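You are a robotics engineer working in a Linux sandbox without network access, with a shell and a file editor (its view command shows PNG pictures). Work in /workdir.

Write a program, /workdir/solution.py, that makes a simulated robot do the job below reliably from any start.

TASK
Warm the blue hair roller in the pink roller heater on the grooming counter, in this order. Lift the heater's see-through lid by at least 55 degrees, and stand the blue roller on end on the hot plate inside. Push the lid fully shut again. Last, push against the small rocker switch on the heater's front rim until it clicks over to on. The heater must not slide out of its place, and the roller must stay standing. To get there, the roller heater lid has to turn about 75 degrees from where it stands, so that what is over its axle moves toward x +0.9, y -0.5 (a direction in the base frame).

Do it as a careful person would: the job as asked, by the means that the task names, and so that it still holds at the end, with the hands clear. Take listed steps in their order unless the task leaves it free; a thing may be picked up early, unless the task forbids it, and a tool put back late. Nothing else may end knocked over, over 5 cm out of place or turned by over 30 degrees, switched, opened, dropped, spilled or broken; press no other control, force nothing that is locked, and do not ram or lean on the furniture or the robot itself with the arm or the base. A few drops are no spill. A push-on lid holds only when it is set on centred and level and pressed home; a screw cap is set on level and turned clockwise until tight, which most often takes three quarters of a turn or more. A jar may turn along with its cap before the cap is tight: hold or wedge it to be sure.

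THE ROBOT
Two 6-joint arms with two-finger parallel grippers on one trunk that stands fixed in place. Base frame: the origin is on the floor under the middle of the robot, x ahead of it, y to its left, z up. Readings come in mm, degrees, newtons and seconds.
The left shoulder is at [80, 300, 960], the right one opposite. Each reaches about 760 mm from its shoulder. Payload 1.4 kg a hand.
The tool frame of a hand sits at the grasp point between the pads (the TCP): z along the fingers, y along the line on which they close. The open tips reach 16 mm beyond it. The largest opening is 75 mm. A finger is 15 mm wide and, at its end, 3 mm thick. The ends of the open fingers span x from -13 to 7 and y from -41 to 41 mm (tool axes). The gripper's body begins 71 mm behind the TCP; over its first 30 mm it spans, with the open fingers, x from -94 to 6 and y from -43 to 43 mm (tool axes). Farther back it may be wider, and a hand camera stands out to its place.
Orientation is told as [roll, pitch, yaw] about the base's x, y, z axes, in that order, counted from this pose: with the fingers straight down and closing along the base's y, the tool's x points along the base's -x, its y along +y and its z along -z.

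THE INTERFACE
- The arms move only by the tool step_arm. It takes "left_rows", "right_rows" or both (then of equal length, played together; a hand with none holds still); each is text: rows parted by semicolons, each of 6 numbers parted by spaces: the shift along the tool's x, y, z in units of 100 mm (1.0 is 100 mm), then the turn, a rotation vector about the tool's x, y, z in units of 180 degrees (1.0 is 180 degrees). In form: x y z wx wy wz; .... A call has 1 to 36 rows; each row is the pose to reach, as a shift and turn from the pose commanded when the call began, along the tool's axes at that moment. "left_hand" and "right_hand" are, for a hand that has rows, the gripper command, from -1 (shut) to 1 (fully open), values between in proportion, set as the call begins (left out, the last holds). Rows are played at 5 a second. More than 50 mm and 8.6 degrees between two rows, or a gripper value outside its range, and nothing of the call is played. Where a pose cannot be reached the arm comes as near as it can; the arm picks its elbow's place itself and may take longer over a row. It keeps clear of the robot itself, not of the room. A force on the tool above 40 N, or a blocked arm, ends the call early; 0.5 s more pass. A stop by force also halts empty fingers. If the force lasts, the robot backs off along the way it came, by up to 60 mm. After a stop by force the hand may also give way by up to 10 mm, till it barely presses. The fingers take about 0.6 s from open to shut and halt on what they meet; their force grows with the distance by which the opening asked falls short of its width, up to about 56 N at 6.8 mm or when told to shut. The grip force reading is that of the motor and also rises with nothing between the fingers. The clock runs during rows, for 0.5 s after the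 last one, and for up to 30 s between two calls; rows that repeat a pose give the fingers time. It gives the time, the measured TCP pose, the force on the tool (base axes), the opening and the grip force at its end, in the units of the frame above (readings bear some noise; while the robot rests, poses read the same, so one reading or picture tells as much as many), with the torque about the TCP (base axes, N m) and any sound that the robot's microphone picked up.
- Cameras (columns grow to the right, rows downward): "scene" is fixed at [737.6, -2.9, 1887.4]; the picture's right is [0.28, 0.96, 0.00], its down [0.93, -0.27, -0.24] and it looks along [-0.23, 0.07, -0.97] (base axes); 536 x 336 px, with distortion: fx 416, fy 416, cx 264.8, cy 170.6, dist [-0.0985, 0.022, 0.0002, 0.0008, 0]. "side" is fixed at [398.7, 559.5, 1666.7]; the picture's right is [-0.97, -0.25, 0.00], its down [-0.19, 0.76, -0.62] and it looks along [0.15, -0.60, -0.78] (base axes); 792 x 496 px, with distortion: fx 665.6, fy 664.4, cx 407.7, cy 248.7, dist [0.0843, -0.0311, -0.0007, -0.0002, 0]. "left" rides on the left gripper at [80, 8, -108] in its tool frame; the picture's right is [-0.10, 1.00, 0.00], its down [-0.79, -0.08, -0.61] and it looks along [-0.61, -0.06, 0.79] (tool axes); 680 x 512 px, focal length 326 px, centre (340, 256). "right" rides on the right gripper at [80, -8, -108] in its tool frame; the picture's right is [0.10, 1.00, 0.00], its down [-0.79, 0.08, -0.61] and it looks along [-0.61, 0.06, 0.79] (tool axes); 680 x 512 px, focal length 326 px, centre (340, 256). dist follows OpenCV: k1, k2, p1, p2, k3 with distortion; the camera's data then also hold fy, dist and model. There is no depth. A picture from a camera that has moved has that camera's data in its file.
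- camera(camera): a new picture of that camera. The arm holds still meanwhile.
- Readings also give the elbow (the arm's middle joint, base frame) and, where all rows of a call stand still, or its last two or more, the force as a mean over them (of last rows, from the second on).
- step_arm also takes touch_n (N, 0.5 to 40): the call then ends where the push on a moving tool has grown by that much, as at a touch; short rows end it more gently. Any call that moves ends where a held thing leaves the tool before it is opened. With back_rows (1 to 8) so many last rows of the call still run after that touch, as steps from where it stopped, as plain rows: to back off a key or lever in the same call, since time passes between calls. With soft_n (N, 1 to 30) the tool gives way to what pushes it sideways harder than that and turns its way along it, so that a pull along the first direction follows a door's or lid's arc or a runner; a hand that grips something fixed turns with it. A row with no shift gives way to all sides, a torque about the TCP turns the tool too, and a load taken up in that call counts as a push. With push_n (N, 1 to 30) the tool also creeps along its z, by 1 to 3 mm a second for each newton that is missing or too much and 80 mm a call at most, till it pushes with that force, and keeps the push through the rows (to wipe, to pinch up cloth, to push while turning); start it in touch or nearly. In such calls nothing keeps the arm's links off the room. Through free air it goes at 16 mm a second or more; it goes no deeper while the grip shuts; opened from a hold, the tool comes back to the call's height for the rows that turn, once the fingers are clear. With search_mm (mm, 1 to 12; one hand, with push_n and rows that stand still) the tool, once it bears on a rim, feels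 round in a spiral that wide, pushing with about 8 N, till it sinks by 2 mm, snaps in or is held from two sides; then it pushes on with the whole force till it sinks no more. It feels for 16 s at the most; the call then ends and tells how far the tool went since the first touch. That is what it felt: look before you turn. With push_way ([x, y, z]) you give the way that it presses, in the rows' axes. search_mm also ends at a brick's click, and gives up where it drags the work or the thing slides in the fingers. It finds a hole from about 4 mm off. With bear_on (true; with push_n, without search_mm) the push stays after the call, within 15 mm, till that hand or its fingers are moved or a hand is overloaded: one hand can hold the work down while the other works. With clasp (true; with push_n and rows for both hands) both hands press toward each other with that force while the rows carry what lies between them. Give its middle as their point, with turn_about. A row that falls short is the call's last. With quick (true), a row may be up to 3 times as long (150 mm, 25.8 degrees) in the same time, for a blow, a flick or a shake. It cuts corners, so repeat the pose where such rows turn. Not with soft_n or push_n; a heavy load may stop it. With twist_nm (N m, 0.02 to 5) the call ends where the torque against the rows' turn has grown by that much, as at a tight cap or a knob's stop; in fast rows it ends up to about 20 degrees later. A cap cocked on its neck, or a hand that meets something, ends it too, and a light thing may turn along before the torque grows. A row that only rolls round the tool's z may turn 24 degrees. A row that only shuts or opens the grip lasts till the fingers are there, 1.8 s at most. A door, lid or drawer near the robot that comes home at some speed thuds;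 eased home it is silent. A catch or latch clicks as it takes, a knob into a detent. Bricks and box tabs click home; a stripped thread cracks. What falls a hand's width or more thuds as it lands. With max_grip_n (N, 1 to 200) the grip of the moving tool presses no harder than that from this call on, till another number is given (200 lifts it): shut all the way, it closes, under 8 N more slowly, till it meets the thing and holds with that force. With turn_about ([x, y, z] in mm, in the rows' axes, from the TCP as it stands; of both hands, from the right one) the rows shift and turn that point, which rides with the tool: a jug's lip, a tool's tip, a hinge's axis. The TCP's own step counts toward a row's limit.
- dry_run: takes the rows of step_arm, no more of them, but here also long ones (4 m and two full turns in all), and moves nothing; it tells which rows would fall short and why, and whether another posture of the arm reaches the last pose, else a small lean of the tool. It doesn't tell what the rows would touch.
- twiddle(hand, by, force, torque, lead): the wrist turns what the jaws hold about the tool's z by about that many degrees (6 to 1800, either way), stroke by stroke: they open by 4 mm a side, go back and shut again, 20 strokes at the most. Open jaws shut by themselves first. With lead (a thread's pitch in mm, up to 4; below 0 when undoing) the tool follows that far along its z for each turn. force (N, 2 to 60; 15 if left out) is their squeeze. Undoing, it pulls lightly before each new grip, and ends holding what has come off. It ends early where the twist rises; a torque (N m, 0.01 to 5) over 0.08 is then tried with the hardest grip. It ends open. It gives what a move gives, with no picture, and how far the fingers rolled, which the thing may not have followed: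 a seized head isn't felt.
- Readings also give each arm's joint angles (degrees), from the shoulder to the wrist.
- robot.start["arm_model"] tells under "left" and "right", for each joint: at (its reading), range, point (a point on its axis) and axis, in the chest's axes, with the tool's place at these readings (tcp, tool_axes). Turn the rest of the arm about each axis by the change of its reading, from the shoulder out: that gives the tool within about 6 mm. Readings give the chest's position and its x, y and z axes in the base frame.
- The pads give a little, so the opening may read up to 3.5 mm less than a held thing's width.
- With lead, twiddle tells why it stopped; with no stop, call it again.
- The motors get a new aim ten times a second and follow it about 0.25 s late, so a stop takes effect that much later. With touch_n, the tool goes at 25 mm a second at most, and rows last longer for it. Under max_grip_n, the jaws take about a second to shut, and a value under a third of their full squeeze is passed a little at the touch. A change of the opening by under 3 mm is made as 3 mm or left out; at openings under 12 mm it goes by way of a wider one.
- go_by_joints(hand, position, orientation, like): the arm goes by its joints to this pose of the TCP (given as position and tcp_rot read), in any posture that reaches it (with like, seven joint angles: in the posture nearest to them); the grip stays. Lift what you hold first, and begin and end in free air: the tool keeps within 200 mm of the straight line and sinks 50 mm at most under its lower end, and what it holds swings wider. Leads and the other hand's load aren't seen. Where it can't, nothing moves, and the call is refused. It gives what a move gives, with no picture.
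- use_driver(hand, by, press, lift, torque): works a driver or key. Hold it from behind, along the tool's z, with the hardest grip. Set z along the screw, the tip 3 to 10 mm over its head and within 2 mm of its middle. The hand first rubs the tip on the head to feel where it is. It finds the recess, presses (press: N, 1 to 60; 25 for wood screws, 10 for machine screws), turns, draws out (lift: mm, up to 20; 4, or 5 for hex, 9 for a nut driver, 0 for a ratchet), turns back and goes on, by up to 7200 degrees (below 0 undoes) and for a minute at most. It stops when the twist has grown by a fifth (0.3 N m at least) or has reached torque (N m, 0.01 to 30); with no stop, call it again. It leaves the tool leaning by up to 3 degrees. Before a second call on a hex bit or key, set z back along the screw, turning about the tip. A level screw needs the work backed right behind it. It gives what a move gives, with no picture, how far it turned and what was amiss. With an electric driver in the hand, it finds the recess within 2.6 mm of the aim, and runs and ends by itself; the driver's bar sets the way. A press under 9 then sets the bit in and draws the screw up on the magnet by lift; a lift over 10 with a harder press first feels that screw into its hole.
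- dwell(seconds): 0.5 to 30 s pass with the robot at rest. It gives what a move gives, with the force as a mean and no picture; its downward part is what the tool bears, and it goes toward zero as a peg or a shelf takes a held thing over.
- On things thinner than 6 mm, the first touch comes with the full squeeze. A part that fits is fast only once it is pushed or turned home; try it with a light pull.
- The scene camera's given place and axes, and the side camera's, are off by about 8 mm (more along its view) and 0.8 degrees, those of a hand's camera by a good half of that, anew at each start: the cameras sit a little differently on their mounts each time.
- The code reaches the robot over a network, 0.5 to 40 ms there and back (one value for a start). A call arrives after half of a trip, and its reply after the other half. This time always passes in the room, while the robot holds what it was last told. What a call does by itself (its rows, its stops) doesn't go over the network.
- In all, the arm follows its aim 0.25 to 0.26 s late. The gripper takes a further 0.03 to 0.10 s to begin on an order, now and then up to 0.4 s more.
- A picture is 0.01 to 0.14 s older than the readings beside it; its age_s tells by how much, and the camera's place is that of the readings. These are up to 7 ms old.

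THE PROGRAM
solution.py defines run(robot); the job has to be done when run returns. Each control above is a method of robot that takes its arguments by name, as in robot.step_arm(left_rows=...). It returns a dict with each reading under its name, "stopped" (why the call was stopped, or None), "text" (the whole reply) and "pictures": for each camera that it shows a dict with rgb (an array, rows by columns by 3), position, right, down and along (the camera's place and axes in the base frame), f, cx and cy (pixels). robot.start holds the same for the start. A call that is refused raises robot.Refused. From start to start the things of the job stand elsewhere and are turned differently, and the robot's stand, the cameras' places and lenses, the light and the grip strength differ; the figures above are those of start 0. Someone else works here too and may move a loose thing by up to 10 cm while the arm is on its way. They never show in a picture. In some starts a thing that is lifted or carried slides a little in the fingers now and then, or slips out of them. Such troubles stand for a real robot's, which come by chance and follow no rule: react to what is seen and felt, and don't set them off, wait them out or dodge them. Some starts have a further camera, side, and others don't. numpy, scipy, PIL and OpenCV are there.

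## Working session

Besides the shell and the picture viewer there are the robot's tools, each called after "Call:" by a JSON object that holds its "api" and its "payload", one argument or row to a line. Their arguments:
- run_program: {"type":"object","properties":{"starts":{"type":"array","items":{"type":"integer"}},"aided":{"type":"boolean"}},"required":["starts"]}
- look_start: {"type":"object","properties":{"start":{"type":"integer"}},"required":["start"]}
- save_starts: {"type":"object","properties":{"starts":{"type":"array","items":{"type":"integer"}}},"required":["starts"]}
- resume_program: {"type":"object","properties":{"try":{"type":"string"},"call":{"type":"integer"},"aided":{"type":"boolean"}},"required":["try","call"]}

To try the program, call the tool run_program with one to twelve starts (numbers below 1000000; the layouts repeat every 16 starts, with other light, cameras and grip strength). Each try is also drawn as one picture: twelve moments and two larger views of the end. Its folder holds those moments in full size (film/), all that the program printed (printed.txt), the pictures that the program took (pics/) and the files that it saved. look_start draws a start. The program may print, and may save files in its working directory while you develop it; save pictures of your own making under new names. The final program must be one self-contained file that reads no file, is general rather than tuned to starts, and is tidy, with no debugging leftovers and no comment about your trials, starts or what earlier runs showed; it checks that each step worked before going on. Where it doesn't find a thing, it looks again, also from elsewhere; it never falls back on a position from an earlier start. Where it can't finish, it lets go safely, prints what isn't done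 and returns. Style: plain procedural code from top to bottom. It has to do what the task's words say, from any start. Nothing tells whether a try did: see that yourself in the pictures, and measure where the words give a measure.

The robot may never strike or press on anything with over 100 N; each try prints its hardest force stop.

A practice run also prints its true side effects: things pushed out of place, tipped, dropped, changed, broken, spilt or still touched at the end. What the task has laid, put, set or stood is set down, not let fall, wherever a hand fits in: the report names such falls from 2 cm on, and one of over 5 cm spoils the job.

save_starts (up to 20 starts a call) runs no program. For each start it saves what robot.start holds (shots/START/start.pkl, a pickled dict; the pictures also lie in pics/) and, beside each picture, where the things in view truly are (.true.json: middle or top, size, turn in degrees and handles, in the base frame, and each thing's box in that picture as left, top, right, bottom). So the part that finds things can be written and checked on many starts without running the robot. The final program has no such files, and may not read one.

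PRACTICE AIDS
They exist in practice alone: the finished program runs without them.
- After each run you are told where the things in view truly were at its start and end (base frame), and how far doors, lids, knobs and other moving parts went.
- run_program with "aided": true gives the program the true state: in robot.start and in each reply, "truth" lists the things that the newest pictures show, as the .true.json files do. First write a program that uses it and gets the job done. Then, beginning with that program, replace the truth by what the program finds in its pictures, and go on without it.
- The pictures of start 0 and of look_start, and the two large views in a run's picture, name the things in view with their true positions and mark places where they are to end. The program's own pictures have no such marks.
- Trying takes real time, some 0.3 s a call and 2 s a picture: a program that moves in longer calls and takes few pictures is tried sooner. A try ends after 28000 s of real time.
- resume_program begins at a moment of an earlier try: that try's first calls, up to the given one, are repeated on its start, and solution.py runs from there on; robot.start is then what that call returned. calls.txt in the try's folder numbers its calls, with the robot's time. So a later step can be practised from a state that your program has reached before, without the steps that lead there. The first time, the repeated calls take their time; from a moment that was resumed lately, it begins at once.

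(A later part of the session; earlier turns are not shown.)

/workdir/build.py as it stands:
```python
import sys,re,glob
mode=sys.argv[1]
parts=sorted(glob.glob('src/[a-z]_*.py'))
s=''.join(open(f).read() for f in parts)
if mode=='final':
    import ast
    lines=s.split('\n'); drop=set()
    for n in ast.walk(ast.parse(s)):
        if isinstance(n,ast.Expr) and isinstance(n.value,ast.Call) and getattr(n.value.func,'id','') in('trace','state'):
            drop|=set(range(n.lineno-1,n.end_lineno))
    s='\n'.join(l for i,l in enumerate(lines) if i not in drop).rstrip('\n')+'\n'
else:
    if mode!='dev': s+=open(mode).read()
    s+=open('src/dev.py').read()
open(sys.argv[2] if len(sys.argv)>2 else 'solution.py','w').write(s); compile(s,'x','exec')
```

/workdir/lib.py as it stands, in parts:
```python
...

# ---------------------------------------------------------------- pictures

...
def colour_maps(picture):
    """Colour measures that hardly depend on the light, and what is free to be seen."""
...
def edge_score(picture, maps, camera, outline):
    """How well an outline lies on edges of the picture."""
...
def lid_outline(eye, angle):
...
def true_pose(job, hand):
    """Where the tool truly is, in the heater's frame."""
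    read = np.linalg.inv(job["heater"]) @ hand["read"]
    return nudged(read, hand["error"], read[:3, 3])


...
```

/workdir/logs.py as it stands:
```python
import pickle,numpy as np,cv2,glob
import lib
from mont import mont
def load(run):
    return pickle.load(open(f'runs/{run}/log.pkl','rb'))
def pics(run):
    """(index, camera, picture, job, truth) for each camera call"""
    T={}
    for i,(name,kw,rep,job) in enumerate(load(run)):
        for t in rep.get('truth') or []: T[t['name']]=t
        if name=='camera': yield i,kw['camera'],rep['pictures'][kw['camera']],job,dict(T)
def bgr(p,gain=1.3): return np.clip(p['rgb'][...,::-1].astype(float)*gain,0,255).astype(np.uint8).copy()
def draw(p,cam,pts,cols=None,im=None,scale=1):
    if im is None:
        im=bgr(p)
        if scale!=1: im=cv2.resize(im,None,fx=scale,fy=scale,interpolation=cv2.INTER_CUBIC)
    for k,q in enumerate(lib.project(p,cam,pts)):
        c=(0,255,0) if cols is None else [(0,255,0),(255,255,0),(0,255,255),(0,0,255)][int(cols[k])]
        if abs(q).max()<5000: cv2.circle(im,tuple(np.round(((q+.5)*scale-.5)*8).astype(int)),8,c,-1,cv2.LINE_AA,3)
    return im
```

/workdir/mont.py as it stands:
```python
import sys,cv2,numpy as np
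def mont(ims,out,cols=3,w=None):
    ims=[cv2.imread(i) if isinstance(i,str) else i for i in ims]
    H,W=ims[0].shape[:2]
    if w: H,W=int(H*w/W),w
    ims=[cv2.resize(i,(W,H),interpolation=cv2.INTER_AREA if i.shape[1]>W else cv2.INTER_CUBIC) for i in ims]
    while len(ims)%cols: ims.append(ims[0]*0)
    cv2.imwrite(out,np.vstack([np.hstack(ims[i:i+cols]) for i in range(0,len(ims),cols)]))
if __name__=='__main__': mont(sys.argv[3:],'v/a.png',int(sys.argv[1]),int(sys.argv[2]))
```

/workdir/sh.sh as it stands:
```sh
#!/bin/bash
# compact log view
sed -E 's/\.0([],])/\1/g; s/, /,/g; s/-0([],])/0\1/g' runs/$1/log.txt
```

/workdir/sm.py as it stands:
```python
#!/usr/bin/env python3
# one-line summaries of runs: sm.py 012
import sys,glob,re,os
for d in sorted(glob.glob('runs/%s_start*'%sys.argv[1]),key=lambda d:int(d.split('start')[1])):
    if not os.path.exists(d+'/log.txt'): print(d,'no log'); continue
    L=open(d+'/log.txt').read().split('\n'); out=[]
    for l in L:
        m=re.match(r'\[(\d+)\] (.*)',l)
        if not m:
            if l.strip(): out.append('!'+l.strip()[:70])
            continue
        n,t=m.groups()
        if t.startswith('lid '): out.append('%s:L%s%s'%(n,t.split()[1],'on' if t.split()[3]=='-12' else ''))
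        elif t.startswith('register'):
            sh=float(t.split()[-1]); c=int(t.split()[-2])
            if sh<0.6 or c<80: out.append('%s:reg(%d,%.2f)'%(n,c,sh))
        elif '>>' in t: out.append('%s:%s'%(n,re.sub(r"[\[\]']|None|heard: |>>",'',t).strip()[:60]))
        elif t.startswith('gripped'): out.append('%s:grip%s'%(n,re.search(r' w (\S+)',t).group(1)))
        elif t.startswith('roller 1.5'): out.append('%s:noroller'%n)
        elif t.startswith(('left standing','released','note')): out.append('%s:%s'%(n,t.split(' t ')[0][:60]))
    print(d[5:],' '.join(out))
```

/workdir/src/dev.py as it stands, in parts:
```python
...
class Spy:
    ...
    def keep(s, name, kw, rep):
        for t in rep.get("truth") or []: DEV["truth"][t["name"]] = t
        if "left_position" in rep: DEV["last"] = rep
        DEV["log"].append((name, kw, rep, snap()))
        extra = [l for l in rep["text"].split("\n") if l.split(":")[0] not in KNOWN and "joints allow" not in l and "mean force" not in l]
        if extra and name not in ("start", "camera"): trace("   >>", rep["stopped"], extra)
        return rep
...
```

View /workdir/runs/012_start9/film.png

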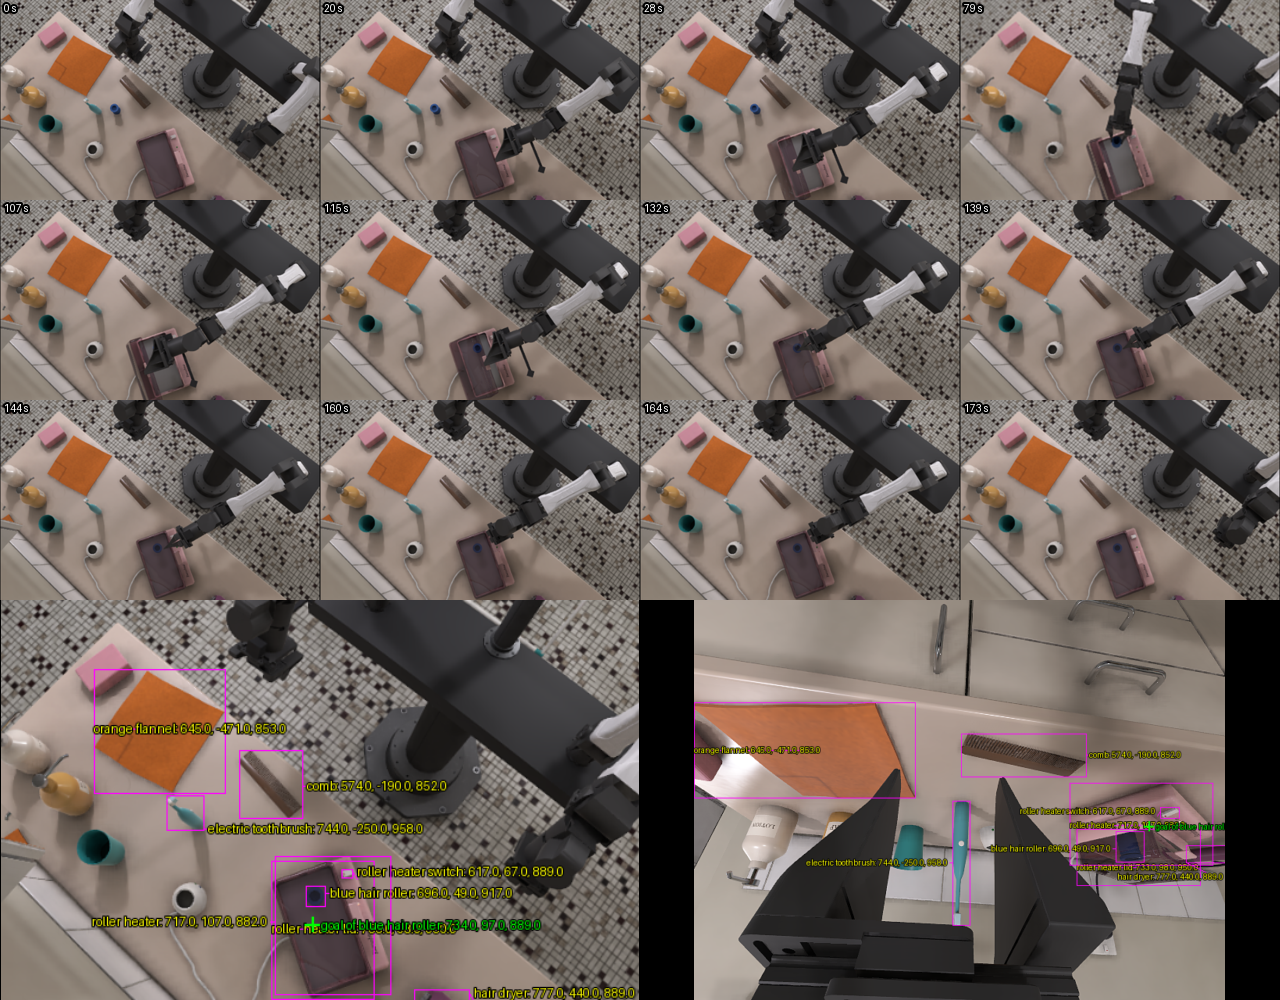

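Call:
{"api": "run_program", "payload": {
  "starts": [10,11,12,13,14,15,16,17]
}}

```text
start 10: the program ran to its end; ended at 156 s after 115 calls; force stops 0; side effects: none; picture: runs/013_start10/film.png
truly, at the start (base frame, mm): roller heater lid middle [683.0, 148.0, 950.0], turned to -0.0 degrees (shut 0.0, open 95.0); blue hair roller middle [613.0, -133.0, 878.0], turned 106.0 degrees; roller heater hot plate top [684.0, 148.0, 889.0], turned -120.0 degrees; roller heater switch middle [569.0, 116.0, 889.0], turned to -12.0 degrees (shut -12.0, open 12.0); comb middle [524.0, -140.0, 852.0], turned -98.0 degrees; orange flannel middle [595.0, -421.0, 853.0], its own corners [[464.0, -334.0, 853.0], [506.0, -548.0, 853.0], [722.0, -506.0, 853.0], [680.0, -292.0, 853.0]], 100% lying open; roller heater middle [667.0, 158.0, 882.0], turned -120.0 degrees; electric toothbrush middle [694.0, -200.0, 958.0], turned -90.0 degrees; hair dryer middle [727.0, 490.0, 889.0], turned -90.0 degrees; hair dryer switch middle [724.0, 442.0, 904.0], slid to 0.0 (shut 0.0, open 20.0); pink bath sponge middle [574.0, -620.0, 870.0]; grooming counter top drawer middle [640.0, 0.0, 709.0], slid to 0.0 (shut 0.0, open 336.0)
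truly, at the end (base frame, mm): roller heater lid middle [683.0, 148.0, 950.0], turned to -0.0 degrees (shut 0.0, open 95.0); blue hair roller middle [632.0, 88.0, 917.0], turned 120.0 degrees; roller heater hot plate top [684.0, 148.0, 889.0], turned -120.0 degrees; roller heater switch middle [568.0, 117.0, 889.0], turned to 12.0 degrees (shut -12.0, open 12.0); comb middle [524.0, -140.0, 852.0], turned -98.0 degrees; orange flannel middle [595.0, -421.0, 853.0], its own corners [[464.0, -334.0, 853.0], [506.0, -548.0, 853.0], [722.0, -506.0, 853.0], [680.0, -292.0, 853.0]], 100% lying open; electric toothbrush middle [694.0, -200.0, 958.0], turned -90.0 degrees; roller heater middle [667.0, 158.0, 882.0], turned -120.0 degrees; hair dryer middle [727.0, 490.0, 889.0], turned -90.0 degrees; hair dryer switch middle [724.0, 442.0, 904.0], slid to 0.0 (shut 0.0, open 20.0); pink bath sponge middle [574.0, -620.0, 870.0]; hand soap pump head middle [821.0, -450.0, 1004.0], slid to -0.0 (shut 0.0, open 16.0)
truly, parts that move: roller heater lid turns from 0 (shut) to 95 (open) degrees: -0 at the start, -0 to 72.9 on the way, -0 at the end; roller heater switch turns from -12 (shut) to 12 (open) degrees: -12 at the start, -12 to 12 on the way, 12 at the end; hair dryer switch slides from 0 (shut) to 20 (open) mm: 0 at the start, 0 to 0 on the way, 0 at the end; grooming counter top drawer slides from 0 (shut) to 336 (open) mm: 0 at the start, 0 to 0 on the way, 0 at the end; counter power point second switch turns from -12 (shut) to 12 (open) degrees: 12 at the start, 12 to 12 on the way, 12 at the end; counter power point third switch turns from -12 (shut) to 12 (open) degrees: 12 at the start, 12 to 12 on the way, 12 at the end; counter power point first switch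 turns from -12 (shut) to 12 (open) degrees: 12 at the start, 12 to 12 on the way, 12 at the end; counter power point fourth switch turns from -12 (shut) to 12 (open) degrees: -12 at the start, -12 to -12 on the way, -12 at the end

start 11: the program ran to its end; ended at 179 s after 134 calls; force stops 0; side effects: none; picture: runs/013_start11/film.png
truly, at the start (base frame, mm): roller heater lid middle [683.0, 48.0, 950.0], turned to -0.0 degrees (shut 0.0, open 95.0); blue hair roller middle [640.0, -160.0, 878.0], turned 167.0 degrees; roller heater hot plate top [684.0, 48.0, 889.0], turned -120.0 degrees; roller heater switch middle [569.0, 16.0, 889.0], turned to -12.0 degrees (shut -12.0, open 12.0); comb middle [524.0, -240.0, 852.0], turned -98.0 degrees; hair dryer middle [727.0, 390.0, 889.0], turned -90.0 degrees; orange flannel middle [595.0, -521.0, 853.0], its own corners [[464.0, -434.0, 853.0], [506.0, -648.0, 853.0], [722.0, -606.0, 853.0], [680.0, -392.0, 853.0]], 100% lying open; electric toothbrush middle [694.0, -300.0, 958.0], turned -90.0 degrees; hair dryer switch middle [724.0, 342.0, 904.0], slid to 0.0 (shut 0.0, open 20.0); roller heater middle [667.0, 58.0, 882.0], turned -120.0 degrees; grooming counter top drawer middle [640.0, -100.0, 709.0], slid to 0.0 (shut 0.0, open 336.0); grooming counter left door middle [485.0, 364.0, 458.0], turned to 0.0 degrees (shut 0.0, open 100.0); toothbrush charger middle [824.0, -200.0, 871.0], turned -90.0 degrees
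truly, at the end (base frame, mm): roller heater lid middle [683.0, 48.0, 950.0], turned to -0.0 degrees (shut 0.0, open 95.0); blue hair roller middle [654.0, 23.0, 917.0], turned -174.0 degrees; roller heater hot plate top [684.0, 48.0, 889.0], turned -120.0 degrees; roller heater switch middle [567.0, 17.0, 889.0], turned to 12.0 degrees (shut -12.0, open 12.0); comb middle [524.0, -240.0, 852.0], turned -98.0 degrees; electric toothbrush middle [694.0, -300.0, 958.0], turned -90.0 degrees; hair dryer middle [727.0, 390.0, 889.0], turned -90.0 degrees; orange flannel middle [595.0, -521.0, 853.0], its own corners [[464.0, -434.0, 853.0], [506.0, -648.0, 853.0], [722.0, -606.0, 853.0], [680.0, -392.0, 853.0]], 100% lying open; hair dryer switch middle [724.0, 342.0, 904.0], slid to 0.0 (shut 0.0, open 20.0); roller heater middle [667.0, 58.0, 882.0], turned -120.0 degrees; grooming counter top drawer middle [640.0, -100.0, 709.0], slid to 0.0 (shut 0.0, open 336.0)
truly, parts that move: roller heater lid turns from 0 (shut) to 95 (open) degrees: -0 at the start, -0 to 76.3 on the way, -0 at the end; roller heater switch turns from -12 (shut) to 12 (open) degrees: -12 at the start, -12 to 12 on the way, 12 at the end; hair dryer switch slides from 0 (shut) to 20 (open) mm: 0 at the start, 0 to 0 on the way, 0 at the end; grooming counter top drawer slides from 0 (shut) to 336 (open) mm: 0 at the start, 0 to 0 on the way, 0 at the end; grooming counter left door turns from 0 (shut) to 100 (open) degrees: 0 at the start, 0 to 0 on the way, 0 at the end; counter power point second switch turns from -12 (shut) to 12 (open) degrees: 12 at the start, 12 to 12 on the way, 12 at the end; counter power point third switch turns from -12 (shut) to 12 (open) degrees: 12 at the start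, 12 to 12 on the way, 12 at the end; counter power point first switch turns from -12 (shut) to 12 (open) degrees: 12 at the start, 12 to 12 on the way, 12 at the end

start 12: the program ran to its end; ended at 256 s after 227 calls; force stops 0; side effects: none; picture: runs/013_start12/film.png
truly, at the start (base frame, mm): roller heater lid middle [683.0, 98.0, 950.0], turned to -0.0 degrees (shut 0.0, open 95.0); blue hair roller middle [607.0, -135.0, 878.0], turned 14.0 degrees; roller heater hot plate top [684.0, 98.0, 889.0], turned -120.0 degrees; roller heater switch middle [569.0, 66.0, 889.0], turned to -12.0 degrees (shut -12.0, open 12.0); comb middle [524.0, -190.0, 852.0], turned -98.0 degrees; orange flannel middle [595.0, -471.0, 853.0], its own corners [[464.0, -384.0, 853.0], [506.0, -598.0, 853.0], [722.0, -556.0, 853.0], [680.0, -342.0, 853.0]], 100% lying open; electric toothbrush middle [694.0, -250.0, 958.0], turned -90.0 degrees; hair dryer middle [727.0, 440.0, 889.0], turned -90.0 degrees; roller heater middle [667.0, 108.0, 882.0], turned -120.0 degrees; hair dryer switch middle [724.0, 392.0, 904.0], slid to 0.0 (shut 0.0, open 20.0); grooming counter top drawer middle [640.0, -50.0, 709.0], slid to 0.0 (shut 0.0, open 336.0); pink bath sponge middle [574.0, -670.0, 870.0]
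truly, at the end (base frame, mm): roller heater lid middle [683.0, 98.0, 950.0], turned to -0.0 degrees (shut 0.0, open 95.0); blue hair roller middle [640.0, 48.0, 917.0], turned 27.0 degrees; roller heater hot plate top [684.0, 98.0, 889.0], turned -120.0 degrees; roller heater switch middle [567.0, 67.0, 889.0], turned to 12.0 degrees (shut -12.0, open 12.0); comb middle [524.0, -190.0, 852.0], turned -98.0 degrees; orange flannel middle [595.0, -471.0, 853.0], its own corners [[464.0, -384.0, 853.0], [506.0, -598.0, 853.0], [722.0, -556.0, 853.0], [680.0, -342.0, 853.0]], 100% lying open; electric toothbrush middle [694.0, -250.0, 958.0], turned -90.0 degrees; hair dryer middle [727.0, 440.0, 889.0], turned -90.0 degrees; hair dryer switch middle [724.0, 392.0, 904.0], slid to 0.0 (shut 0.0, open 20.0); roller heater middle [667.0, 108.0, 882.0], turned -120.0 degrees; pink bath sponge middle [574.0, -670.0, 870.0]
truly, parts that move: roller heater lid turns from 0 (shut) to 95 (open) degrees: -0 at the start, -0 to 73.5 on the way, -0 at the end; roller heater switch turns from -12 (shut) to 12 (open) degrees: -12 at the start, -12 to 12 on the way, 12 at the end; hair dryer switch slides from 0 (shut) to 20 (open) mm: 0 at the start, 0 to 0 on the way, 0 at the end; grooming counter top drawer slides from 0 (shut) to 336 (open) mm: 0 at the start, 0 to 0 on the way, 0 at the end; counter power point second switch turns from -12 (shut) to 12 (open) degrees: 12 at the start, 12 to 12 on the way, 12 at the end; counter power point third switch turns from -12 (shut) to 12 (open) degrees: 12 at the start, 12 to 12 on the way, 12 at the end; counter power point first switch turns from -12 (shut) to 12 (open) degrees: 12 at the start, 12 to 12 on the way, 12 at the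 end; counter power point fourth switch turns from -12 (shut) to 12 (open) degrees: -12 at the start, -12 to -12 on the way, -12 at the end

start 13: the program ran to its end; ended at 178 s after 133 calls; force stops 0; side effects: none; picture: runs/013_start13/film.png
truly, at the start (base frame, mm): roller heater lid middle [733.0, 48.0, 950.0], turned to -0.0 degrees (shut 0.0, open 95.0); blue hair roller middle [672.0, -276.0, 878.0], turned 118.0 degrees; roller heater hot plate top [734.0, 48.0, 889.0], turned -120.0 degrees; roller heater switch middle [619.0, 16.0, 889.0], turned to -12.0 degrees (shut -12.0, open 12.0); comb middle [574.0, -240.0, 852.0], turned -98.0 degrees; orange flannel middle [645.0, -521.0, 853.0], its own corners [[514.0, -434.0, 853.0], [556.0, -648.0, 853.0], [772.0, -606.0, 853.0], [730.0, -392.0, 853.0]], 100% lying open; hair dryer middle [777.0, 390.0, 889.0], turned -90.0 degrees; electric toothbrush middle [744.0, -300.0, 958.0], turned -90.0 degrees; hair dryer switch middle [774.0, 342.0, 904.0], slid to 0.0 (shut 0.0, open 20.0); grooming counter top drawer middle [690.0, -100.0, 709.0], slid to 0.0 (shut 0.0, open 336.0); roller heater middle [717.0, 58.0, 882.0], turned -120.0 degrees
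truly, at the end (base frame, mm): roller heater lid middle [733.0, 48.0, 950.0], turned to -0.0 degrees (shut 0.0, open 95.0); blue hair roller middle [685.0, -9.0, 917.0], turned 140.0 degrees; roller heater hot plate top [734.0, 47.0, 889.0], turned -120.0 degrees; roller heater switch middle [617.0, 17.0, 889.0], turned to 11.9 degrees (shut -12.0, open 12.0); comb middle [574.0, -240.0, 852.0], turned -98.0 degrees; hair dryer middle [777.0, 390.0, 889.0], turned -90.0 degrees; electric toothbrush middle [744.0, -300.0, 958.0], turned -90.0 degrees; orange flannel middle [645.0, -521.0, 853.0], its own corners [[514.0, -434.0, 853.0], [556.0, -648.0, 853.0], [772.0, -606.0, 853.0], [730.0, -392.0, 853.0]], 100% lying open; hair dryer switch middle [774.0, 342.0, 904.0], slid to 0.0 (shut 0.0, open 20.0); roller heater middle [717.0, 57.0, 882.0], turned -120.0 degrees
truly, parts that move: roller heater lid turns from 0 (shut) to 95 (open) degrees: -0 at the start, -0 to 74.2 on the way, -0 at the end; roller heater switch turns from -12 (shut) to 12 (open) degrees: -12 at the start, -12 to 11.9 on the way, 11.9 at the end; hair dryer switch slides from 0 (shut) to 20 (open) mm: 0 at the start, 0 to 0 on the way, 0 at the end; grooming counter top drawer slides from 0 (shut) to 336 (open) mm: 0 at the start, 0 to 0 on the way, 0 at the end; counter power point first switch turns from -12 (shut) to 12 (open) degrees: 12 at the start, 12 to 12 on the way, 12 at the end; counter power point second switch turns from -12 (shut) to 12 (open) degrees: 12 at the start, 12 to 12 on the way, 12 at the end; counter power point third switch turns from -12 (shut) to 12 (open) degrees: 12 at the start, 12 to 12 on the way, 12 at the end; counter power point fourth switch turns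 from -12 (shut) to 12 (open) degrees: -12 at the start, -12 to -12 on the way, -12 at the end

start 14: the program ran to its end; ended at 178 s after 132 calls; force stops 0; side effects: none; picture: runs/013_start14/film.png
truly, at the start (base frame, mm): roller heater lid middle [683.0, 148.0, 950.0], turned to -0.0 degrees (shut 0.0, open 95.0); blue hair roller middle [619.0, -90.0, 878.0], turned -136.0 degrees; roller heater hot plate top [684.0, 148.0, 889.0], turned -120.0 degrees; roller heater switch middle [569.0, 116.0, 889.0], turned to -12.0 degrees (shut -12.0, open 12.0); comb middle [524.0, -140.0, 852.0], turned -98.0 degrees; orange flannel middle [595.0, -421.0, 853.0], its own corners [[464.0, -334.0, 853.0], [506.0, -548.0, 853.0], [722.0, -506.0, 853.0], [680.0, -292.0, 853.0]], 100% lying open; roller heater middle [667.0, 158.0, 882.0], turned -120.0 degrees; electric toothbrush middle [694.0, -200.0, 958.0], turned -90.0 degrees; hair dryer middle [727.0, 490.0, 889.0], turned -90.0 degrees; pink bath sponge middle [574.0, -620.0, 870.0]; grooming counter top drawer middle [640.0, 0.0, 709.0], slid to 0.0 (shut 0.0, open 336.0)
truly, at the end (base frame, mm): roller heater lid middle [683.0, 148.0, 950.0], turned to -0.0 degrees (shut 0.0, open 95.0); blue hair roller middle [644.0, 83.0, 917.0], turned -123.0 degrees; roller heater hot plate top [684.0, 148.0, 889.0], turned -120.0 degrees; roller heater switch middle [568.0, 117.0, 889.0], turned to 12.0 degrees (shut -12.0, open 12.0); comb middle [524.0, -140.0, 852.0], turned -98.0 degrees; orange flannel middle [595.0, -421.0, 853.0], its own corners [[464.0, -334.0, 853.0], [506.0, -548.0, 853.0], [722.0, -506.0, 853.0], [680.0, -292.0, 853.0]], 100% lying open; electric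 toothbrush middle [694.0, -200.0, 958.0], turned -90.0 degrees; roller heater middle [667.0, 158.0, 882.0], turned -120.0 degrees; hair dryer middle [727.0, 490.0, 889.0], turned -90.0 degrees; pink bath sponge middle [574.0, -620.0, 870.0]; hand soap pump head middle [821.0, -450.0, 1004.0], slid to -0.0 (shut 0.0, open 16.0)
truly, parts that move: roller heater lid turns from 0 (shut) to 95 (open) degrees: -0 at the start, -0 to 77.6 on the way, -0 at the end; roller heater switch turns from -12 (shut) to 12 (open) degrees: -12 at the start, -12 to 12 on the way, 12 at the end; grooming counter top drawer slides from 0 (shut) to 336 (open) mm: 0 at the start, 0 to 0 on the way, 0 at the end; counter power point fourth switch turns from -12 (shut) to 12 (open) degrees: -12 at the start, -12 to -12 on the way, -12 at the end; counter power point second switch turns from -12 (shut) to 12 (open) degrees: 12 at the start, 12 to 12 on the way, 12 at the end; counter power point third switch turns from -12 (shut) to 12 (open) degrees: 12 at the start, 12 to 12 on the way, 12 at the end; hand soap pump head slides from 0 (shut) to 16 (open) mm: -0 at the start, -0 to -0 on the way, -0 at the end; hair dryer switch slides from 0 (shut) to 20 (open) mm: 0 at the start, 0 to 0 on the way, 0 at the end

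start 15: the program ran to its end; ended at 156 s after 117 calls; force stops 0; side effects: none; picture: runs/013_start15/film.png
truly, at the start (base frame, mm): roller heater lid middle [683.0, 148.0, 950.0], turned to -0.0 degrees (shut 0.0, open 95.0); blue hair roller middle [645.0, -106.0, 878.0], turned 151.0 degrees; roller heater hot plate top [684.0, 148.0, 889.0], turned -120.0 degrees; roller heater switch middle [569.0, 116.0, 889.0], turned to -12.0 degrees (shut -12.0, open 12.0); comb middle [524.0, -140.0, 852.0], turned -98.0 degrees; orange flannel middle [595.0, -421.0, 853.0], its own corners [[464.0, -334.0, 853.0], [506.0, -548.0, 853.0], [722.0, -506.0, 853.0], [680.0, -292.0, 853.0]], 100% lying open; roller heater middle [667.0, 158.0, 882.0], turned -120.0 degrees; electric toothbrush middle [694.0, -200.0, 958.0], turned -90.0 degrees; hair dryer middle [727.0, 490.0, 889.0], turned -90.0 degrees; pink bath sponge middle [574.0, -620.0, 870.0]; grooming counter top drawer middle [640.0, 0.0, 709.0], slid to 0.0 (shut 0.0, open 336.0)
truly, at the end (base frame, mm): roller heater lid middle [683.0, 148.0, 950.0], turned to -0.0 degrees (shut 0.0, open 95.0); blue hair roller middle [638.0, 86.0, 917.0], turned 165.0 degrees; roller heater hot plate top [684.0, 147.0, 889.0], turned -120.0 degrees; roller heater switch middle [568.0, 117.0, 889.0], turned to 12.0 degrees (shut -12.0, open 12.0); comb middle [524.0, -140.0, 852.0], turned -98.0 degrees; orange flannel middle [595.0, -421.0, 853.0], its own corners [[464.0, -334.0, 853.0], [506.0, -548.0, 853.0], [722.0, -506.0, 853.0], [680.0, -292.0, 853.0]], 100% lying open; electric toothbrush middle [694.0, -200.0, 958.0], turned -90.0 degrees; roller heater middle [667.0,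 157.0, 882.0], turned -120.0 degrees; hair dryer middle [727.0, 490.0, 889.0], turned -90.0 degrees; pink bath sponge middle [574.0, -620.0, 870.0]; hand soap pump head middle [821.0, -450.0, 1004.0], slid to -0.0 (shut 0.0, open 16.0)
truly, parts that move: roller heater lid turns from 0 (shut) to 95 (open) degrees: -0 at the start, -0 to 74.6 on the way, -0 at the end; roller heater switch turns from -12 (shut) to 12 (open) degrees: -12 at the start, -12 to 12 on the way, 12 at the end; grooming counter top drawer slides from 0 (shut) to 336 (open) mm: 0 at the start, 0 to 0 on the way, 0 at the end; counter power point third switch turns from -12 (shut) to 12 (open) degrees: 12 at the start, 12 to 12 on the way, 12 at the end; counter power point fourth switch turns from -12 (shut) to 12 (open) degrees: -12 at the start, -12 to -12 on the way, -12 at the end; hand soap pump head slides from 0 (shut) to 16 (open) mm: -0 at the start, -0 to -0 on the way, -0 at the end; hair dryer switch slides from 0 (shut) to 20 (open) mm: 0 at the start, 0 to 0 on the way, 0 at the end; grooming counter second drawer slides from 0 (shut) to 336 (open) mm: 0 at the start, 0 to 0 on the way, 0 at the end

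start 16: the program ran to its end; ended at 158 s after 116 calls; force stops 0; side effects: none; picture: runs/013_start16/film.png
truly, at the start (base frame, mm): roller heater lid middle [683.0, 148.0, 950.0], turned to -0.0 degrees (shut 0.0, open 95.0); blue hair roller middle [633.0, -43.0, 878.0], turned -76.0 degrees; roller heater hot plate top [684.0, 148.0, 889.0], turned -120.0 degrees; roller heater switch middle [569.0, 116.0, 889.0], turned to -12.0 degrees (shut -12.0, open 12.0); comb middle [524.0, -140.0, 852.0], turned -98.0 degrees; orange flannel middle [595.0, -421.0, 853.0], its own corners [[464.0, -334.0, 853.0], [506.0, -548.0, 853.0], [722.0, -506.0, 853.0], [680.0, -292.0, 853.0]], 100% lying open; roller heater middle [667.0, 158.0, 882.0], turned -120.0 degrees; electric toothbrush middle [694.0, -200.0, 958.0], turned -90.0 degrees; hair dryer middle [727.0, 490.0, 889.0], turned -90.0 degrees; hair dryer switch middle [724.0, 442.0, 904.0], slid to 0.0 (shut 0.0, open 20.0); pink bath sponge middle [574.0, -620.0, 870.0]; grooming counter top drawer middle [640.0, 0.0, 709.0], slid to 0.0 (shut 0.0, open 336.0)
truly, at the end (base frame, mm): roller heater lid middle [683.0, 148.0, 950.0], turned to -0.0 degrees (shut 0.0, open 95.0); blue hair roller middle [641.0, 84.0, 917.0], turned -69.0 degrees; roller heater hot plate top [684.0, 147.0, 889.0], turned -120.0 degrees; roller heater switch middle [568.0, 117.0, 889.0], turned to 12.0 degrees (shut -12.0, open 12.0); comb middle [524.0, -140.0, 852.0], turned -98.0 degrees; orange flannel middle [595.0, -421.0, 853.0], its own corners [[464.0, -334.0, 853.0], [506.0, -548.0, 853.0], [722.0, -506.0, 853.0], [680.0, -292.0, 853.0]], 100% lying open; electric toothbrush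 middle [694.0, -200.0, 958.0], turned -90.0 degrees; roller heater middle [667.0, 157.0, 882.0], turned -120.0 degrees; hair dryer middle [727.0, 490.0, 889.0], turned -90.0 degrees; hair dryer switch middle [724.0, 442.0, 904.0], slid to 0.0 (shut 0.0, open 20.0); pink bath sponge middle [574.0, -620.0, 870.0]; hand soap pump head middle [821.0, -450.0, 1004.0], slid to -0.0 (shut 0.0, open 16.0)
truly, parts that move: roller heater lid turns from 0 (shut) to 95 (open) degrees: -0 at the start, -0 to 75.8 on the way, -0 at the end; roller heater switch turns from -12 (shut) to 12 (open) degrees: -12 at the start, -12 to 12 on the way, 12 at the end; hair dryer switch slides from 0 (shut) to 20 (open) mm: 0 at the start, 0 to 0 on the way, 0 at the end; grooming counter top drawer slides from 0 (shut) to 336 (open) mm: 0 at the start, 0 to 0 on the way, 0 at the end; counter power point second switch turns from -12 (shut) to 12 (open) degrees: 12 at the start, 12 to 12 on the way, 12 at the end; counter power point third switch turns from -12 (shut) to 12 (open) degrees: 12 at the start, 12 to 12 on the way, 12 at the end; counter power point first switch turns from -12 (shut) to 12 (open) degrees: 12 at the start, 12 to 12 on the way, 12 at the end; counter power point fourth switch turns from -12 (shut) to 12 (open) degrees: -12 at the start, -12 to -12 on the way, -12 at the end

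start 17: the program ran to its end; ended at 176 s after 131 calls; force stops 0; side effects: none; picture: runs/013_start17/film.png
truly, at the start (base frame, mm): roller heater lid middle [683.0, 48.0, 950.0], turned to -0.0 degrees (shut 0.0, open 95.0); blue hair roller middle [620.0, -212.0, 878.0], turned 153.0 degrees; roller heater hot plate top [684.0, 48.0, 889.0], turned -120.0 degrees; roller heater switch middle [569.0, 16.0, 889.0], turned to -12.0 degrees (shut -12.0, open 12.0); comb middle [524.0, -240.0, 852.0], turned -98.0 degrees; hair dryer middle [727.0, 390.0, 889.0], turned -90.0 degrees; orange flannel middle [595.0, -521.0, 853.0], its own corners [[464.0, -434.0, 853.0], [506.0, -648.0, 853.0], [722.0, -606.0, 853.0], [680.0, -392.0, 853.0]], 100% lying open; electric toothbrush middle [694.0, -300.0, 958.0], turned -90.0 degrees; hair dryer switch middle [724.0, 342.0, 904.0], slid to 0.0 (shut 0.0, open 20.0); grooming counter top drawer middle [640.0, -100.0, 709.0], slid to 0.0 (shut 0.0, open 336.0); roller heater middle [667.0, 58.0, 882.0], turned -120.0 degrees; toothbrush charger middle [824.0, -200.0, 871.0], turned -90.0 degrees; grooming counter left door middle [485.0, 364.0, 458.0], turned to 0.0 degrees (shut 0.0, open 100.0)
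truly, at the end (base frame, mm): roller heater lid middle [683.0, 48.0, 950.0], turned to -0.0 degrees (shut 0.0, open 95.0); blue hair roller middle [653.0, 1.0, 917.0], turned 173.0 degrees; roller heater hot plate top [684.0, 48.0, 889.0], turned -120.0 degrees; roller heater switch middle [567.0, 17.0, 889.0], turned to 12.0 degrees (shut -12.0, open 12.0); comb middle [524.0, -240.0, 852.0], turned -98.0 degrees; electric toothbrush middle [694.0, -300.0, 958.0], turned -90.0 degrees; hair dryer middle [727.0, 390.0, 889.0], turned -90.0 degrees; orange flannel middle [595.0, -521.0, 853.0], its own corners [[464.0, -434.0, 853.0], [506.0, -648.0, 853.0], [722.0, -606.0, 853.0], [680.0, -392.0, 853.0]], 100% lying open; hair dryer switch middle [724.0, 342.0, 904.0], slid to 0.0 (shut 0.0, open 20.0); roller heater middle [667.0, 58.0, 882.0], turned -120.0 degrees; grooming counter top drawer middle [640.0, -100.0, 709.0], slid to 0.0 (shut 0.0, open 336.0); toothbrush charger middle [824.0, -200.0, 871.0], turned -90.0 degrees
truly, parts that move: roller heater lid turns from 0 (shut) to 95 (open) degrees: -0 at the start, -0 to 77.6 on the way, -0 at the end; roller heater switch turns from -12 (shut) to 12 (open) degrees: -12 at the start, -12 to 12 on the way, 12 at the end; hair dryer switch slides from 0 (shut) to 20 (open) mm: 0 at the start, 0 to 0 on the way, 0 at the end; grooming counter top drawer slides from 0 (shut) to 336 (open) mm: 0 at the start, 0 to 0 on the way, 0 at the end; grooming counter left door turns from 0 (shut) to 100 (open) degrees: 0 at the start, 0 to 0 on the way, 0 at the end; counter power point second switch turns from -12 (shut) to 12 (open) degrees: 12 at the start, 12 to 12 on the way, 12 at the end; counter power point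 third switch turns from -12 (shut) to 12 (open) degrees: 12 at the start, 12 to 12 on the way, 12 at the end; counter power point first switch turns from -12 (shut) to 12 (open) degrees: 12 at the start, 12 to 12 on the way, 12 at the end
```

```bash
cd /workdir && ./sm.py 013; for r in 10 11 12 13 14 15 16 17; do ./sh.sh 013_start$r | grep -E 'held' | cut -d' ' -f3- | tr '\n' ' '; echo; done
```

```text
013_start10 4:L0.0 28:L74.5 32:L74.5 45:grip35.3 54:released 57:left standing 60:L73.5 75:L38.0 92:L0.0 94:L0.0 111:click 114:L0.0on
013_start11 4:L0.0 29:L56.5 45:L75.0 49:L75.0 62:grip32.9 75:released 78:left standing 81:L75.0 95:L38.0 104:thud 112:L0.0 114:L0.0 130:click 133:L0.0on
013_start12 4:L0.0 29:L74.5 33:L74.5 47:grip35.1 59:released 62:left standing 65:L73.5 79:L39.0 96:L0.0 98:L0.0 120:L0.0 145:L0.0 169:stopped in row 1 (left hand): the arm was blocked (hand on s 170:stops so far: 1 171:stops so far: 1 172:stops so far: 1 173:L0.0 174:stops so far: 1 176:stops so far: 1 177:stops so far: 1 178:stops so far: 1 179:stops so far: 1 180:stops so far: 1 181:stops so far: 1 182:stops so far: 1 183:stops so far: 1 184:stops so far: 1 185:stops so far: 1 186:stops so far: 1 187:stops so far: 1 188:stops so far: 1 189:stops so far: 1 190:stops so far: 1 191:stops so far: 1 192:stops so far: 1 193:stops so far: 1 194:stops so far: 1 195:stops so far: 1 196:stops so far: 1 197:stopped in row 1 (left hand): the arm was blocked (hand on s 198:stops so far: 2 199:stops so far: 2 200:stops so far: 2 201:stops so far: 2 202:stops so far: 2 203:stops so far: 2 204:L0.0 205:stops so far: 2 207:stops so far: 2 208:stops so far: 2 209:stops so far: 2 210:stops so far: 2 211:stops so far: 2 212:stops so far: 2 213:stops so far: 2 214:stops so far: 2 215:stops so far: 2 216:stops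 so far: 2 217:stops so far: 2 218:stops so far: 2 219:stops so far: 2 220:stops so far: 2 221:stops so far: 2 222:stops so far: 2 223:click, stops so far: 2 224:stops so far: 2 225:stops so far: 2 226:L0.0on 227:stops so far: 2
013_start13 4:L0.0 29:L44.0 46:L73.0 50:L73.0 63:grip33.1 75:released 78:left standing 81:L74.5 95:L34.5 103:thud 112:L0.0 114:L0.0 129:click 132:L0.0on
013_start14 4:L0.0 28:L57.0 33:reg(73,0.76) 42:L81.5 46:L81.5 62:grip33.0 71:released 74:left standing 77:L79.0 91:L38.5 108:L0.0 110:L0.0 128:click 131:L0.0on
013_start15 4:L0.0 30:L76.0 34:L76.0 48:grip35.1 60:released 63:left standing 66:L75.0 80:L38.0 97:L0.0 99:L0.0 113:click 116:L0.0on
013_start16 4:L0.0 28:L79.0 32:L79.0 45:grip35.0 57:released 60:left standing 63:L76.5 77:L43.5 94:L0.0 96:L0.0 112:click 115:L0.0on
013_start17 4:L0.0 27:L56.0 44:L80.5 48:L80.5 61:grip34.9 74:released 77:left standing 80:L75.5 94:L39.0 103:thud 111:L0.0 113:L0.0 127:click 130:L0.0on
[10.6,-0.2,10.3] [-0.9,0,-0.5] [11.2,-0.4,10.3] [-0.9,0,-0.5] [11,0.1,10.2] [-0.9,0,-0.5] 
[12.6,-0.1,9.5] [-0.9,0,-0.5] [12.8,0.2,9.7] [-0.9,0,-0.5] [12.8,0.2,9.5] [-0.9,0,-0.5] 
[10.4,0,9.6] [-0.9,0,-0.5] [10.8,0.3,9.1] [-0.9,0,-0.5] [11,0.4,8.3] [-0.8,0,-0.5] 
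[17.9,-0.4,11.7] [-0.9,0,-0.5] [17.7,0.3,12.1] [-0.9,0,-0.5] [17.7,0.4,11.7] [-0.9,0,-0.5] 
[14.6,0.2,11.7] [-0.9,0,-0.5] [15.2,-0.4,10.9] [-0.9,0,-0.5] [15.4,-0.2,10.7] [-0.9,0,-0.5] 
[17.9,0,11.4] [-0.9,0,-0.4] [18.4,-0.2,10.9] [-0.9,0,-0.4] [18.3,0.4,10.8] [-0.9,0,-0.4] 
[15.1,0.3,10.9] [-0.9,0,-0.5] [15.2,0.4,11.4] [-0.9,0,-0.5] [15.2,0.5,11.4] [-0.9,0,-0.5] 
[3.5,0.1,7.5] [-0.8,0,-0.6] [4.2,-0.1,7.1] [-0.8,0,-0.5] [4,0.5,7] [-0.8,0,-0.5] 
```

```bash
cd /workdir && sed -i 's/and "mean force" not in l/and "mean force" not in l and "stops so far" not in l/' src/dev.py && for r in 11 13 14 17 10; do echo == $r; ./sh.sh 013_start$r | sed -n '1,/\] lid [1-9]/p' | grep -E 'lift' | awk '{printf "%s/%s/%s ", $3,$5,$11}' | sed -E 's/\[[^,]*,[^,]*,([^]]*)\]/\1/g'; echo; done; ./sh.sh 013_start12 | sed -n '/^\[98\]/,/^\[146\]/p' | grep -v 'so far' | sed -E 's/ +/ /g; s/t [0-9.]+ tcp \[[^]]*\]//; s/w 0.0//; s/doubt//' | cut -c1-110 | head -30;  ./sh.sh 013_start12 | sed -n '/^\[204\]/,$p' | grep -v 'so far' | sed -E 's/ +/ /g; s/t [0-9.]+ tcp \[[^]]*\]//; s/w 0.0//; s/doubt//' | cut -c1-110 | tail -16; ./sh.sh 013_start12 | grep blocked | cut -c1-300
```

```text
== 11
-5.5/-1.6/0.4 -5.1/0.5/-12.7 0.1/0.7/-14.3 2.6/-0.0/-22.3 9.6/2.2/-18.9 14.3/0.4/-21.2 18.4/0.5/-24.8 23.6/1.8/-25.1 32.4/6.4/-15.4 42.9/14.5/2.8 53.3/13.6/19.7 63.2/13.4/34.8 71.8/13.2/47.8 76.9/12.9/59.7 
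== 13
-4.0/-2.3/5.8 -6.7/-0.6/-14.8 0.0/1.1/-12.7 0.7/-0.2/-24.8 7.8/1.9/-21.6 12.6/1.4/-23.3 18.6/1.1/-22.4 26.5/4.1/-16.2 37.4/15.3/3.4 44.5/2.6/6.9 50.6/0.5/7.2 57.0/1.5/8.9 63.5/0.6/9.6 70.2/1.5/11.1 74.6/9.6/20.5 
== 14
-4.3/-2.8/4 -4.7/-0.2/-11 0.5/0.7/-12.8 4.1/2.2/-17.6 9.7/0.8/-18.1 14.5/0.5/-20.2 20.2/0.1/-20.5 24.6/0.3/-23.4 32.1/3.0/-18.3 42.1/13.5/-1.4 51.5/13.1/13.9 60.8/12.9/28.2 69.6/12.8/41.2 76.5/12.3/52.7 
== 17
-4.7/-0.9/3.4 -5.9/-1.3/-13.7 0.8/0.2/-11.8 3.1/0.9/-20 8.3/0.6/-21.4 13.5/1.2/-22.4 18.9/0.7/-23 24.3/1.1/-23.2 32.1/5.4/-16.1 42.5/14.9/2.3 53.2/14.5/20.4 62.8/13.9/35.7 71.8/13.8/49.3 75.3/-5.8/42.9 
== 10
-4.5/-0.5/2.5 -4.8/-1.5/-12.3 0.4/0.0/-13.9 3.9/1.1/-19.2 9.5/1.5/-19.3 14.7/1.5/-20.3 20.1/0.6/-21 25.0/0.7/-22.3 32.4/3.9/-16.9 40.6/10.9/-5 48.4/5.9/2.4 54.5/-0.2/2.2 60.6/-0.4/2 66.2/-0.4/1.4 72.3/-0.2/1.2 
[98] register left [0.6,1.2,0.1] [-0.1,-0.1,0.1]  [0.7,0.3,0.5] 237 1.0
[98] rocker 0.0 0.8
[98] lid 0.0 rocker 12  lag [1.7,1.4,6.1] F [0.2,0.5,2.1]  
[100] register left [0.3,0.2,-0.6] [0.2,0.1,0.1]  [0.5,0.2,0.4] 168 0.79
[102] press [-66. -86.2 47.4] 47  lag [-0.5,0.5,5.7] F [-1.9,-0.1,1.6]  
[103] press [-66.3 -85.2 44.5] 47  lag [1,0.8,6.8] F [2.9,0.4,2.8]  
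[104] press [-66.8 -85.4 41.4] 48  lag [2,0.6,7.6] F [-3.9,-0.2,0.5]  
[105] press [-65.1 -84.9 41. ] 47  lag [4.9,0.9,11.1] F [2.4,0.7,2.4]  
[106] press [-60.5 -84.6 39.6] 45  lag [14,1.5,13.5] F [-1.3,1,1.4]  
[107] press [-62.9 -84.6 40.2] 46  lag [17.7,2,18.1] F [7,0.8,3.3]  
[108] press [-65.9 -85.1 40.3] 46  lag [20.8,2,22.1] F [-1.1,-0.4,2.3]  
[109] press [-67.2 -84.8 40.7] 46  lag [24.8,2.6,26.4] F [5.2,0.6,2.6]  
[110] press [-68.2 -85.2 40.4] 46  lag [28.6,2.6,30] F [3.6,0.4,4.3]  
[111] press [-70.8 -85.1 41. ] 46  lag [30.4,2.9,34.6] F [5.7,1.4,4.4]  
[112] press [-70.7 -86. 40.7] 46  lag [33.7,2.2,38.2] F [5.6,0.9,4.9]  
[113] press [-72. -85.5 40.4] 46  lag [36.1,2.6,41.9] F [-1.9,-1.4,4.3]  
[114] press [-73. -85.6 40.3] 47  lag [38,2.4,45.9] F [-0.2,0.5,6.2]  
[115] press [-72.8 -85.3 40.2] 47  lag [40.4,2.7,49.7] F [2.8,0.3,7.5]  
[116] press [-72.2 -85.3 40. ] 46  lag [43.4,2.9,53.4] F [-0.2,-1,6.6]  
[117] press [-72.6 -84.8 39.3] 47  lag [45.7,3.5,56.8] F [-3.8,-1.1,8.5]  
[120] register left [0.5,-2.8,-0.3] [-0.1,-0.2,-0.2]  [0.7,0.3,0.6] 218 0.99
[120] rocker 0.0 0.82
[120] lid 0.0 rocker 12  lag [3.1,-1.8,-1.5] F [3.9,-0.2,0.2]  
[122] register left [0,1.4,0.4] [0,0.1,0]  [0.5,0.2,0.4] 174 0.81
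[124] press [-65. -83.8 47.7] 47  lag [1.1,1.4,5.5] F [1.2,0.1,2.8]  
[125] press [-65.8 -84.6 41.9] 47  lag [2.5,1.4,3.7] F [8.9,2.3,2.2]  
[126] press [-65. -84.6 41.5] 47  lag [5.1,1.7,7.2] F [7.7,1.5,2.5]  
[127] press [-64.3 -84.4 41. ] 46  lag [10.6,2.4,10.6] F [6.3,0.5,3.3]  
[128] press [-66. -84.1 41.1] 46  lag [14.5,3.3,14.6] F [6.5,1.1,2.6]  
[129] press [-68.2 -84.5 41.3] 46  lag [17.2,3.8,18.7] F [-0.9,0.8,1.2]  
[211] press [-66.1 -85. 40.7] 46  lag [2.7,1.9,3] F [5.8,1.5,2.3]  
[212] press [-69.5 -85.3 41.3] 46  lag [3.8,1.9,7.5] F [5.7,0.1,2.9]  
[213] press [-70. -85.3 41.1] 46  lag [6.1,2,11.3] F [5.9,0.8,2.9]  
[214] press [-70. -85.5 41.2] 46  lag [8.9,1.9,15.3] F [7,0.5,3.7]  
[215] press [-70.1 -85.6 40.9] 46  lag [12,1.8,18.9] F [3.4,0.2,3.3]  
[216] press [-70.3 -85.7 40.7] 46  lag [15.2,1.7,22.7] F [4.6,1.2,4.1]  
[217] press [-70.3 -84. 40.6] 46  lag [18.7,3.3,26.5] F [9,-0.3,5]  
[218] press [-71.3 -85.3 40.1] 46  lag [21.5,2.8,30] F [3.8,-0.7,4.5]  
[219] press [-71.7 -85.5 40.3] 46  lag [24.4,2.8,34.1] F [6.4,0.7,4.7]  
[220] press [-72.2 -84.4 39.9] 46  lag [26.8,3.9,37.7] F [-2.6,-0.8,5.8]  
[221] press [-72.2 -86.1 39.8] 46  lag [29.5,2.9,41.5] F [3.1,1.1,6.2]  
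[222] press [-73.9 -85.1 39.5] 47  lag [30.7,3.6,45.3] F [-5.7,-1.7,6.4]  
[223] press [-76.4 -85.2 36.3] 48  lag [30.1,3.9,46.1] F [-6.8,-1.2,6.6]  
[226] register left [0.1,-2.7,0.5] [-0.1,0.3,-0.3]  [0.7,0.4,0.7] 213 0.97
[226] rocker 0.65 0.93
[226] lid 0.0 rocker -12  lag [-6.6,-3.5,-7.4] F [3.8,-1,-0.3]  
[169]    >> stopped in row 1 (left hand): the arm was blocked (hand on something outside); the commanded pose is now the measured one ['stops so far: 1','stopped in row 1 (left hand): the arm was blocked (hand on something outside); the commanded pose is now the measured one']
[197]    >> stopped in row 1 (left hand): the arm was blocked (hand on something outside); the commanded pose is now the measured one ['stops so far: 2','stopped in row 1 (left hand): the arm was blocked (hand on something outside); the commanded pose is now the measured one']
```

```bash
cd /workdir && python3 build.py dev lib.py && cat > t22.py <<'EOF'
import sys
from logs import *
from lib import *
ims=[]
for a in sys.argv[1:]:
    run,n=a.split(':'); n=int(n); L=load(run); name,kw,rep,job=L[n]; c=kw['camera']; p=rep['pictures'][c]
    job=L[min(n+1,len(L)-1)][3]; h=job['hands'][c]; h['read']=L[n][3]['hands'][c]['read']; cam=true_pose(job,h)@h['mount']
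    m=colour_maps(p); print(a,[(g,round(float(edge_score(p,m,cam,lid_outline(cam[:3,3],g))))) for g in range(70,85,1)])
    ol=lid_outline(cam[:3,3],job['lid']); ims.append(draw(p,cam,ol[0],ol[2]))
mont(ims,'v/a.png',2,680)
EOF
python3 t22.py 012_start4:46 012_start4:85
```

```text
012_start4:46 [(70, 96), (71, 97), (72, 98), (73, 99), (74, 99), (75, 99), (76, 99), (77, 99), (78, 99), (79, 98), (80, 102), (81, 100), (82, 99), (83, 95), (84, 90)]
012_start4:85 [(70, 15), (71, 16), (72, 18), (73, 21), (74, 25), (75, 29), (76, 31), (77, 31), (78, 29), (79, 26), (80, 24), (81, 21), (82, 19), (83, 17), (84, 16)]
```

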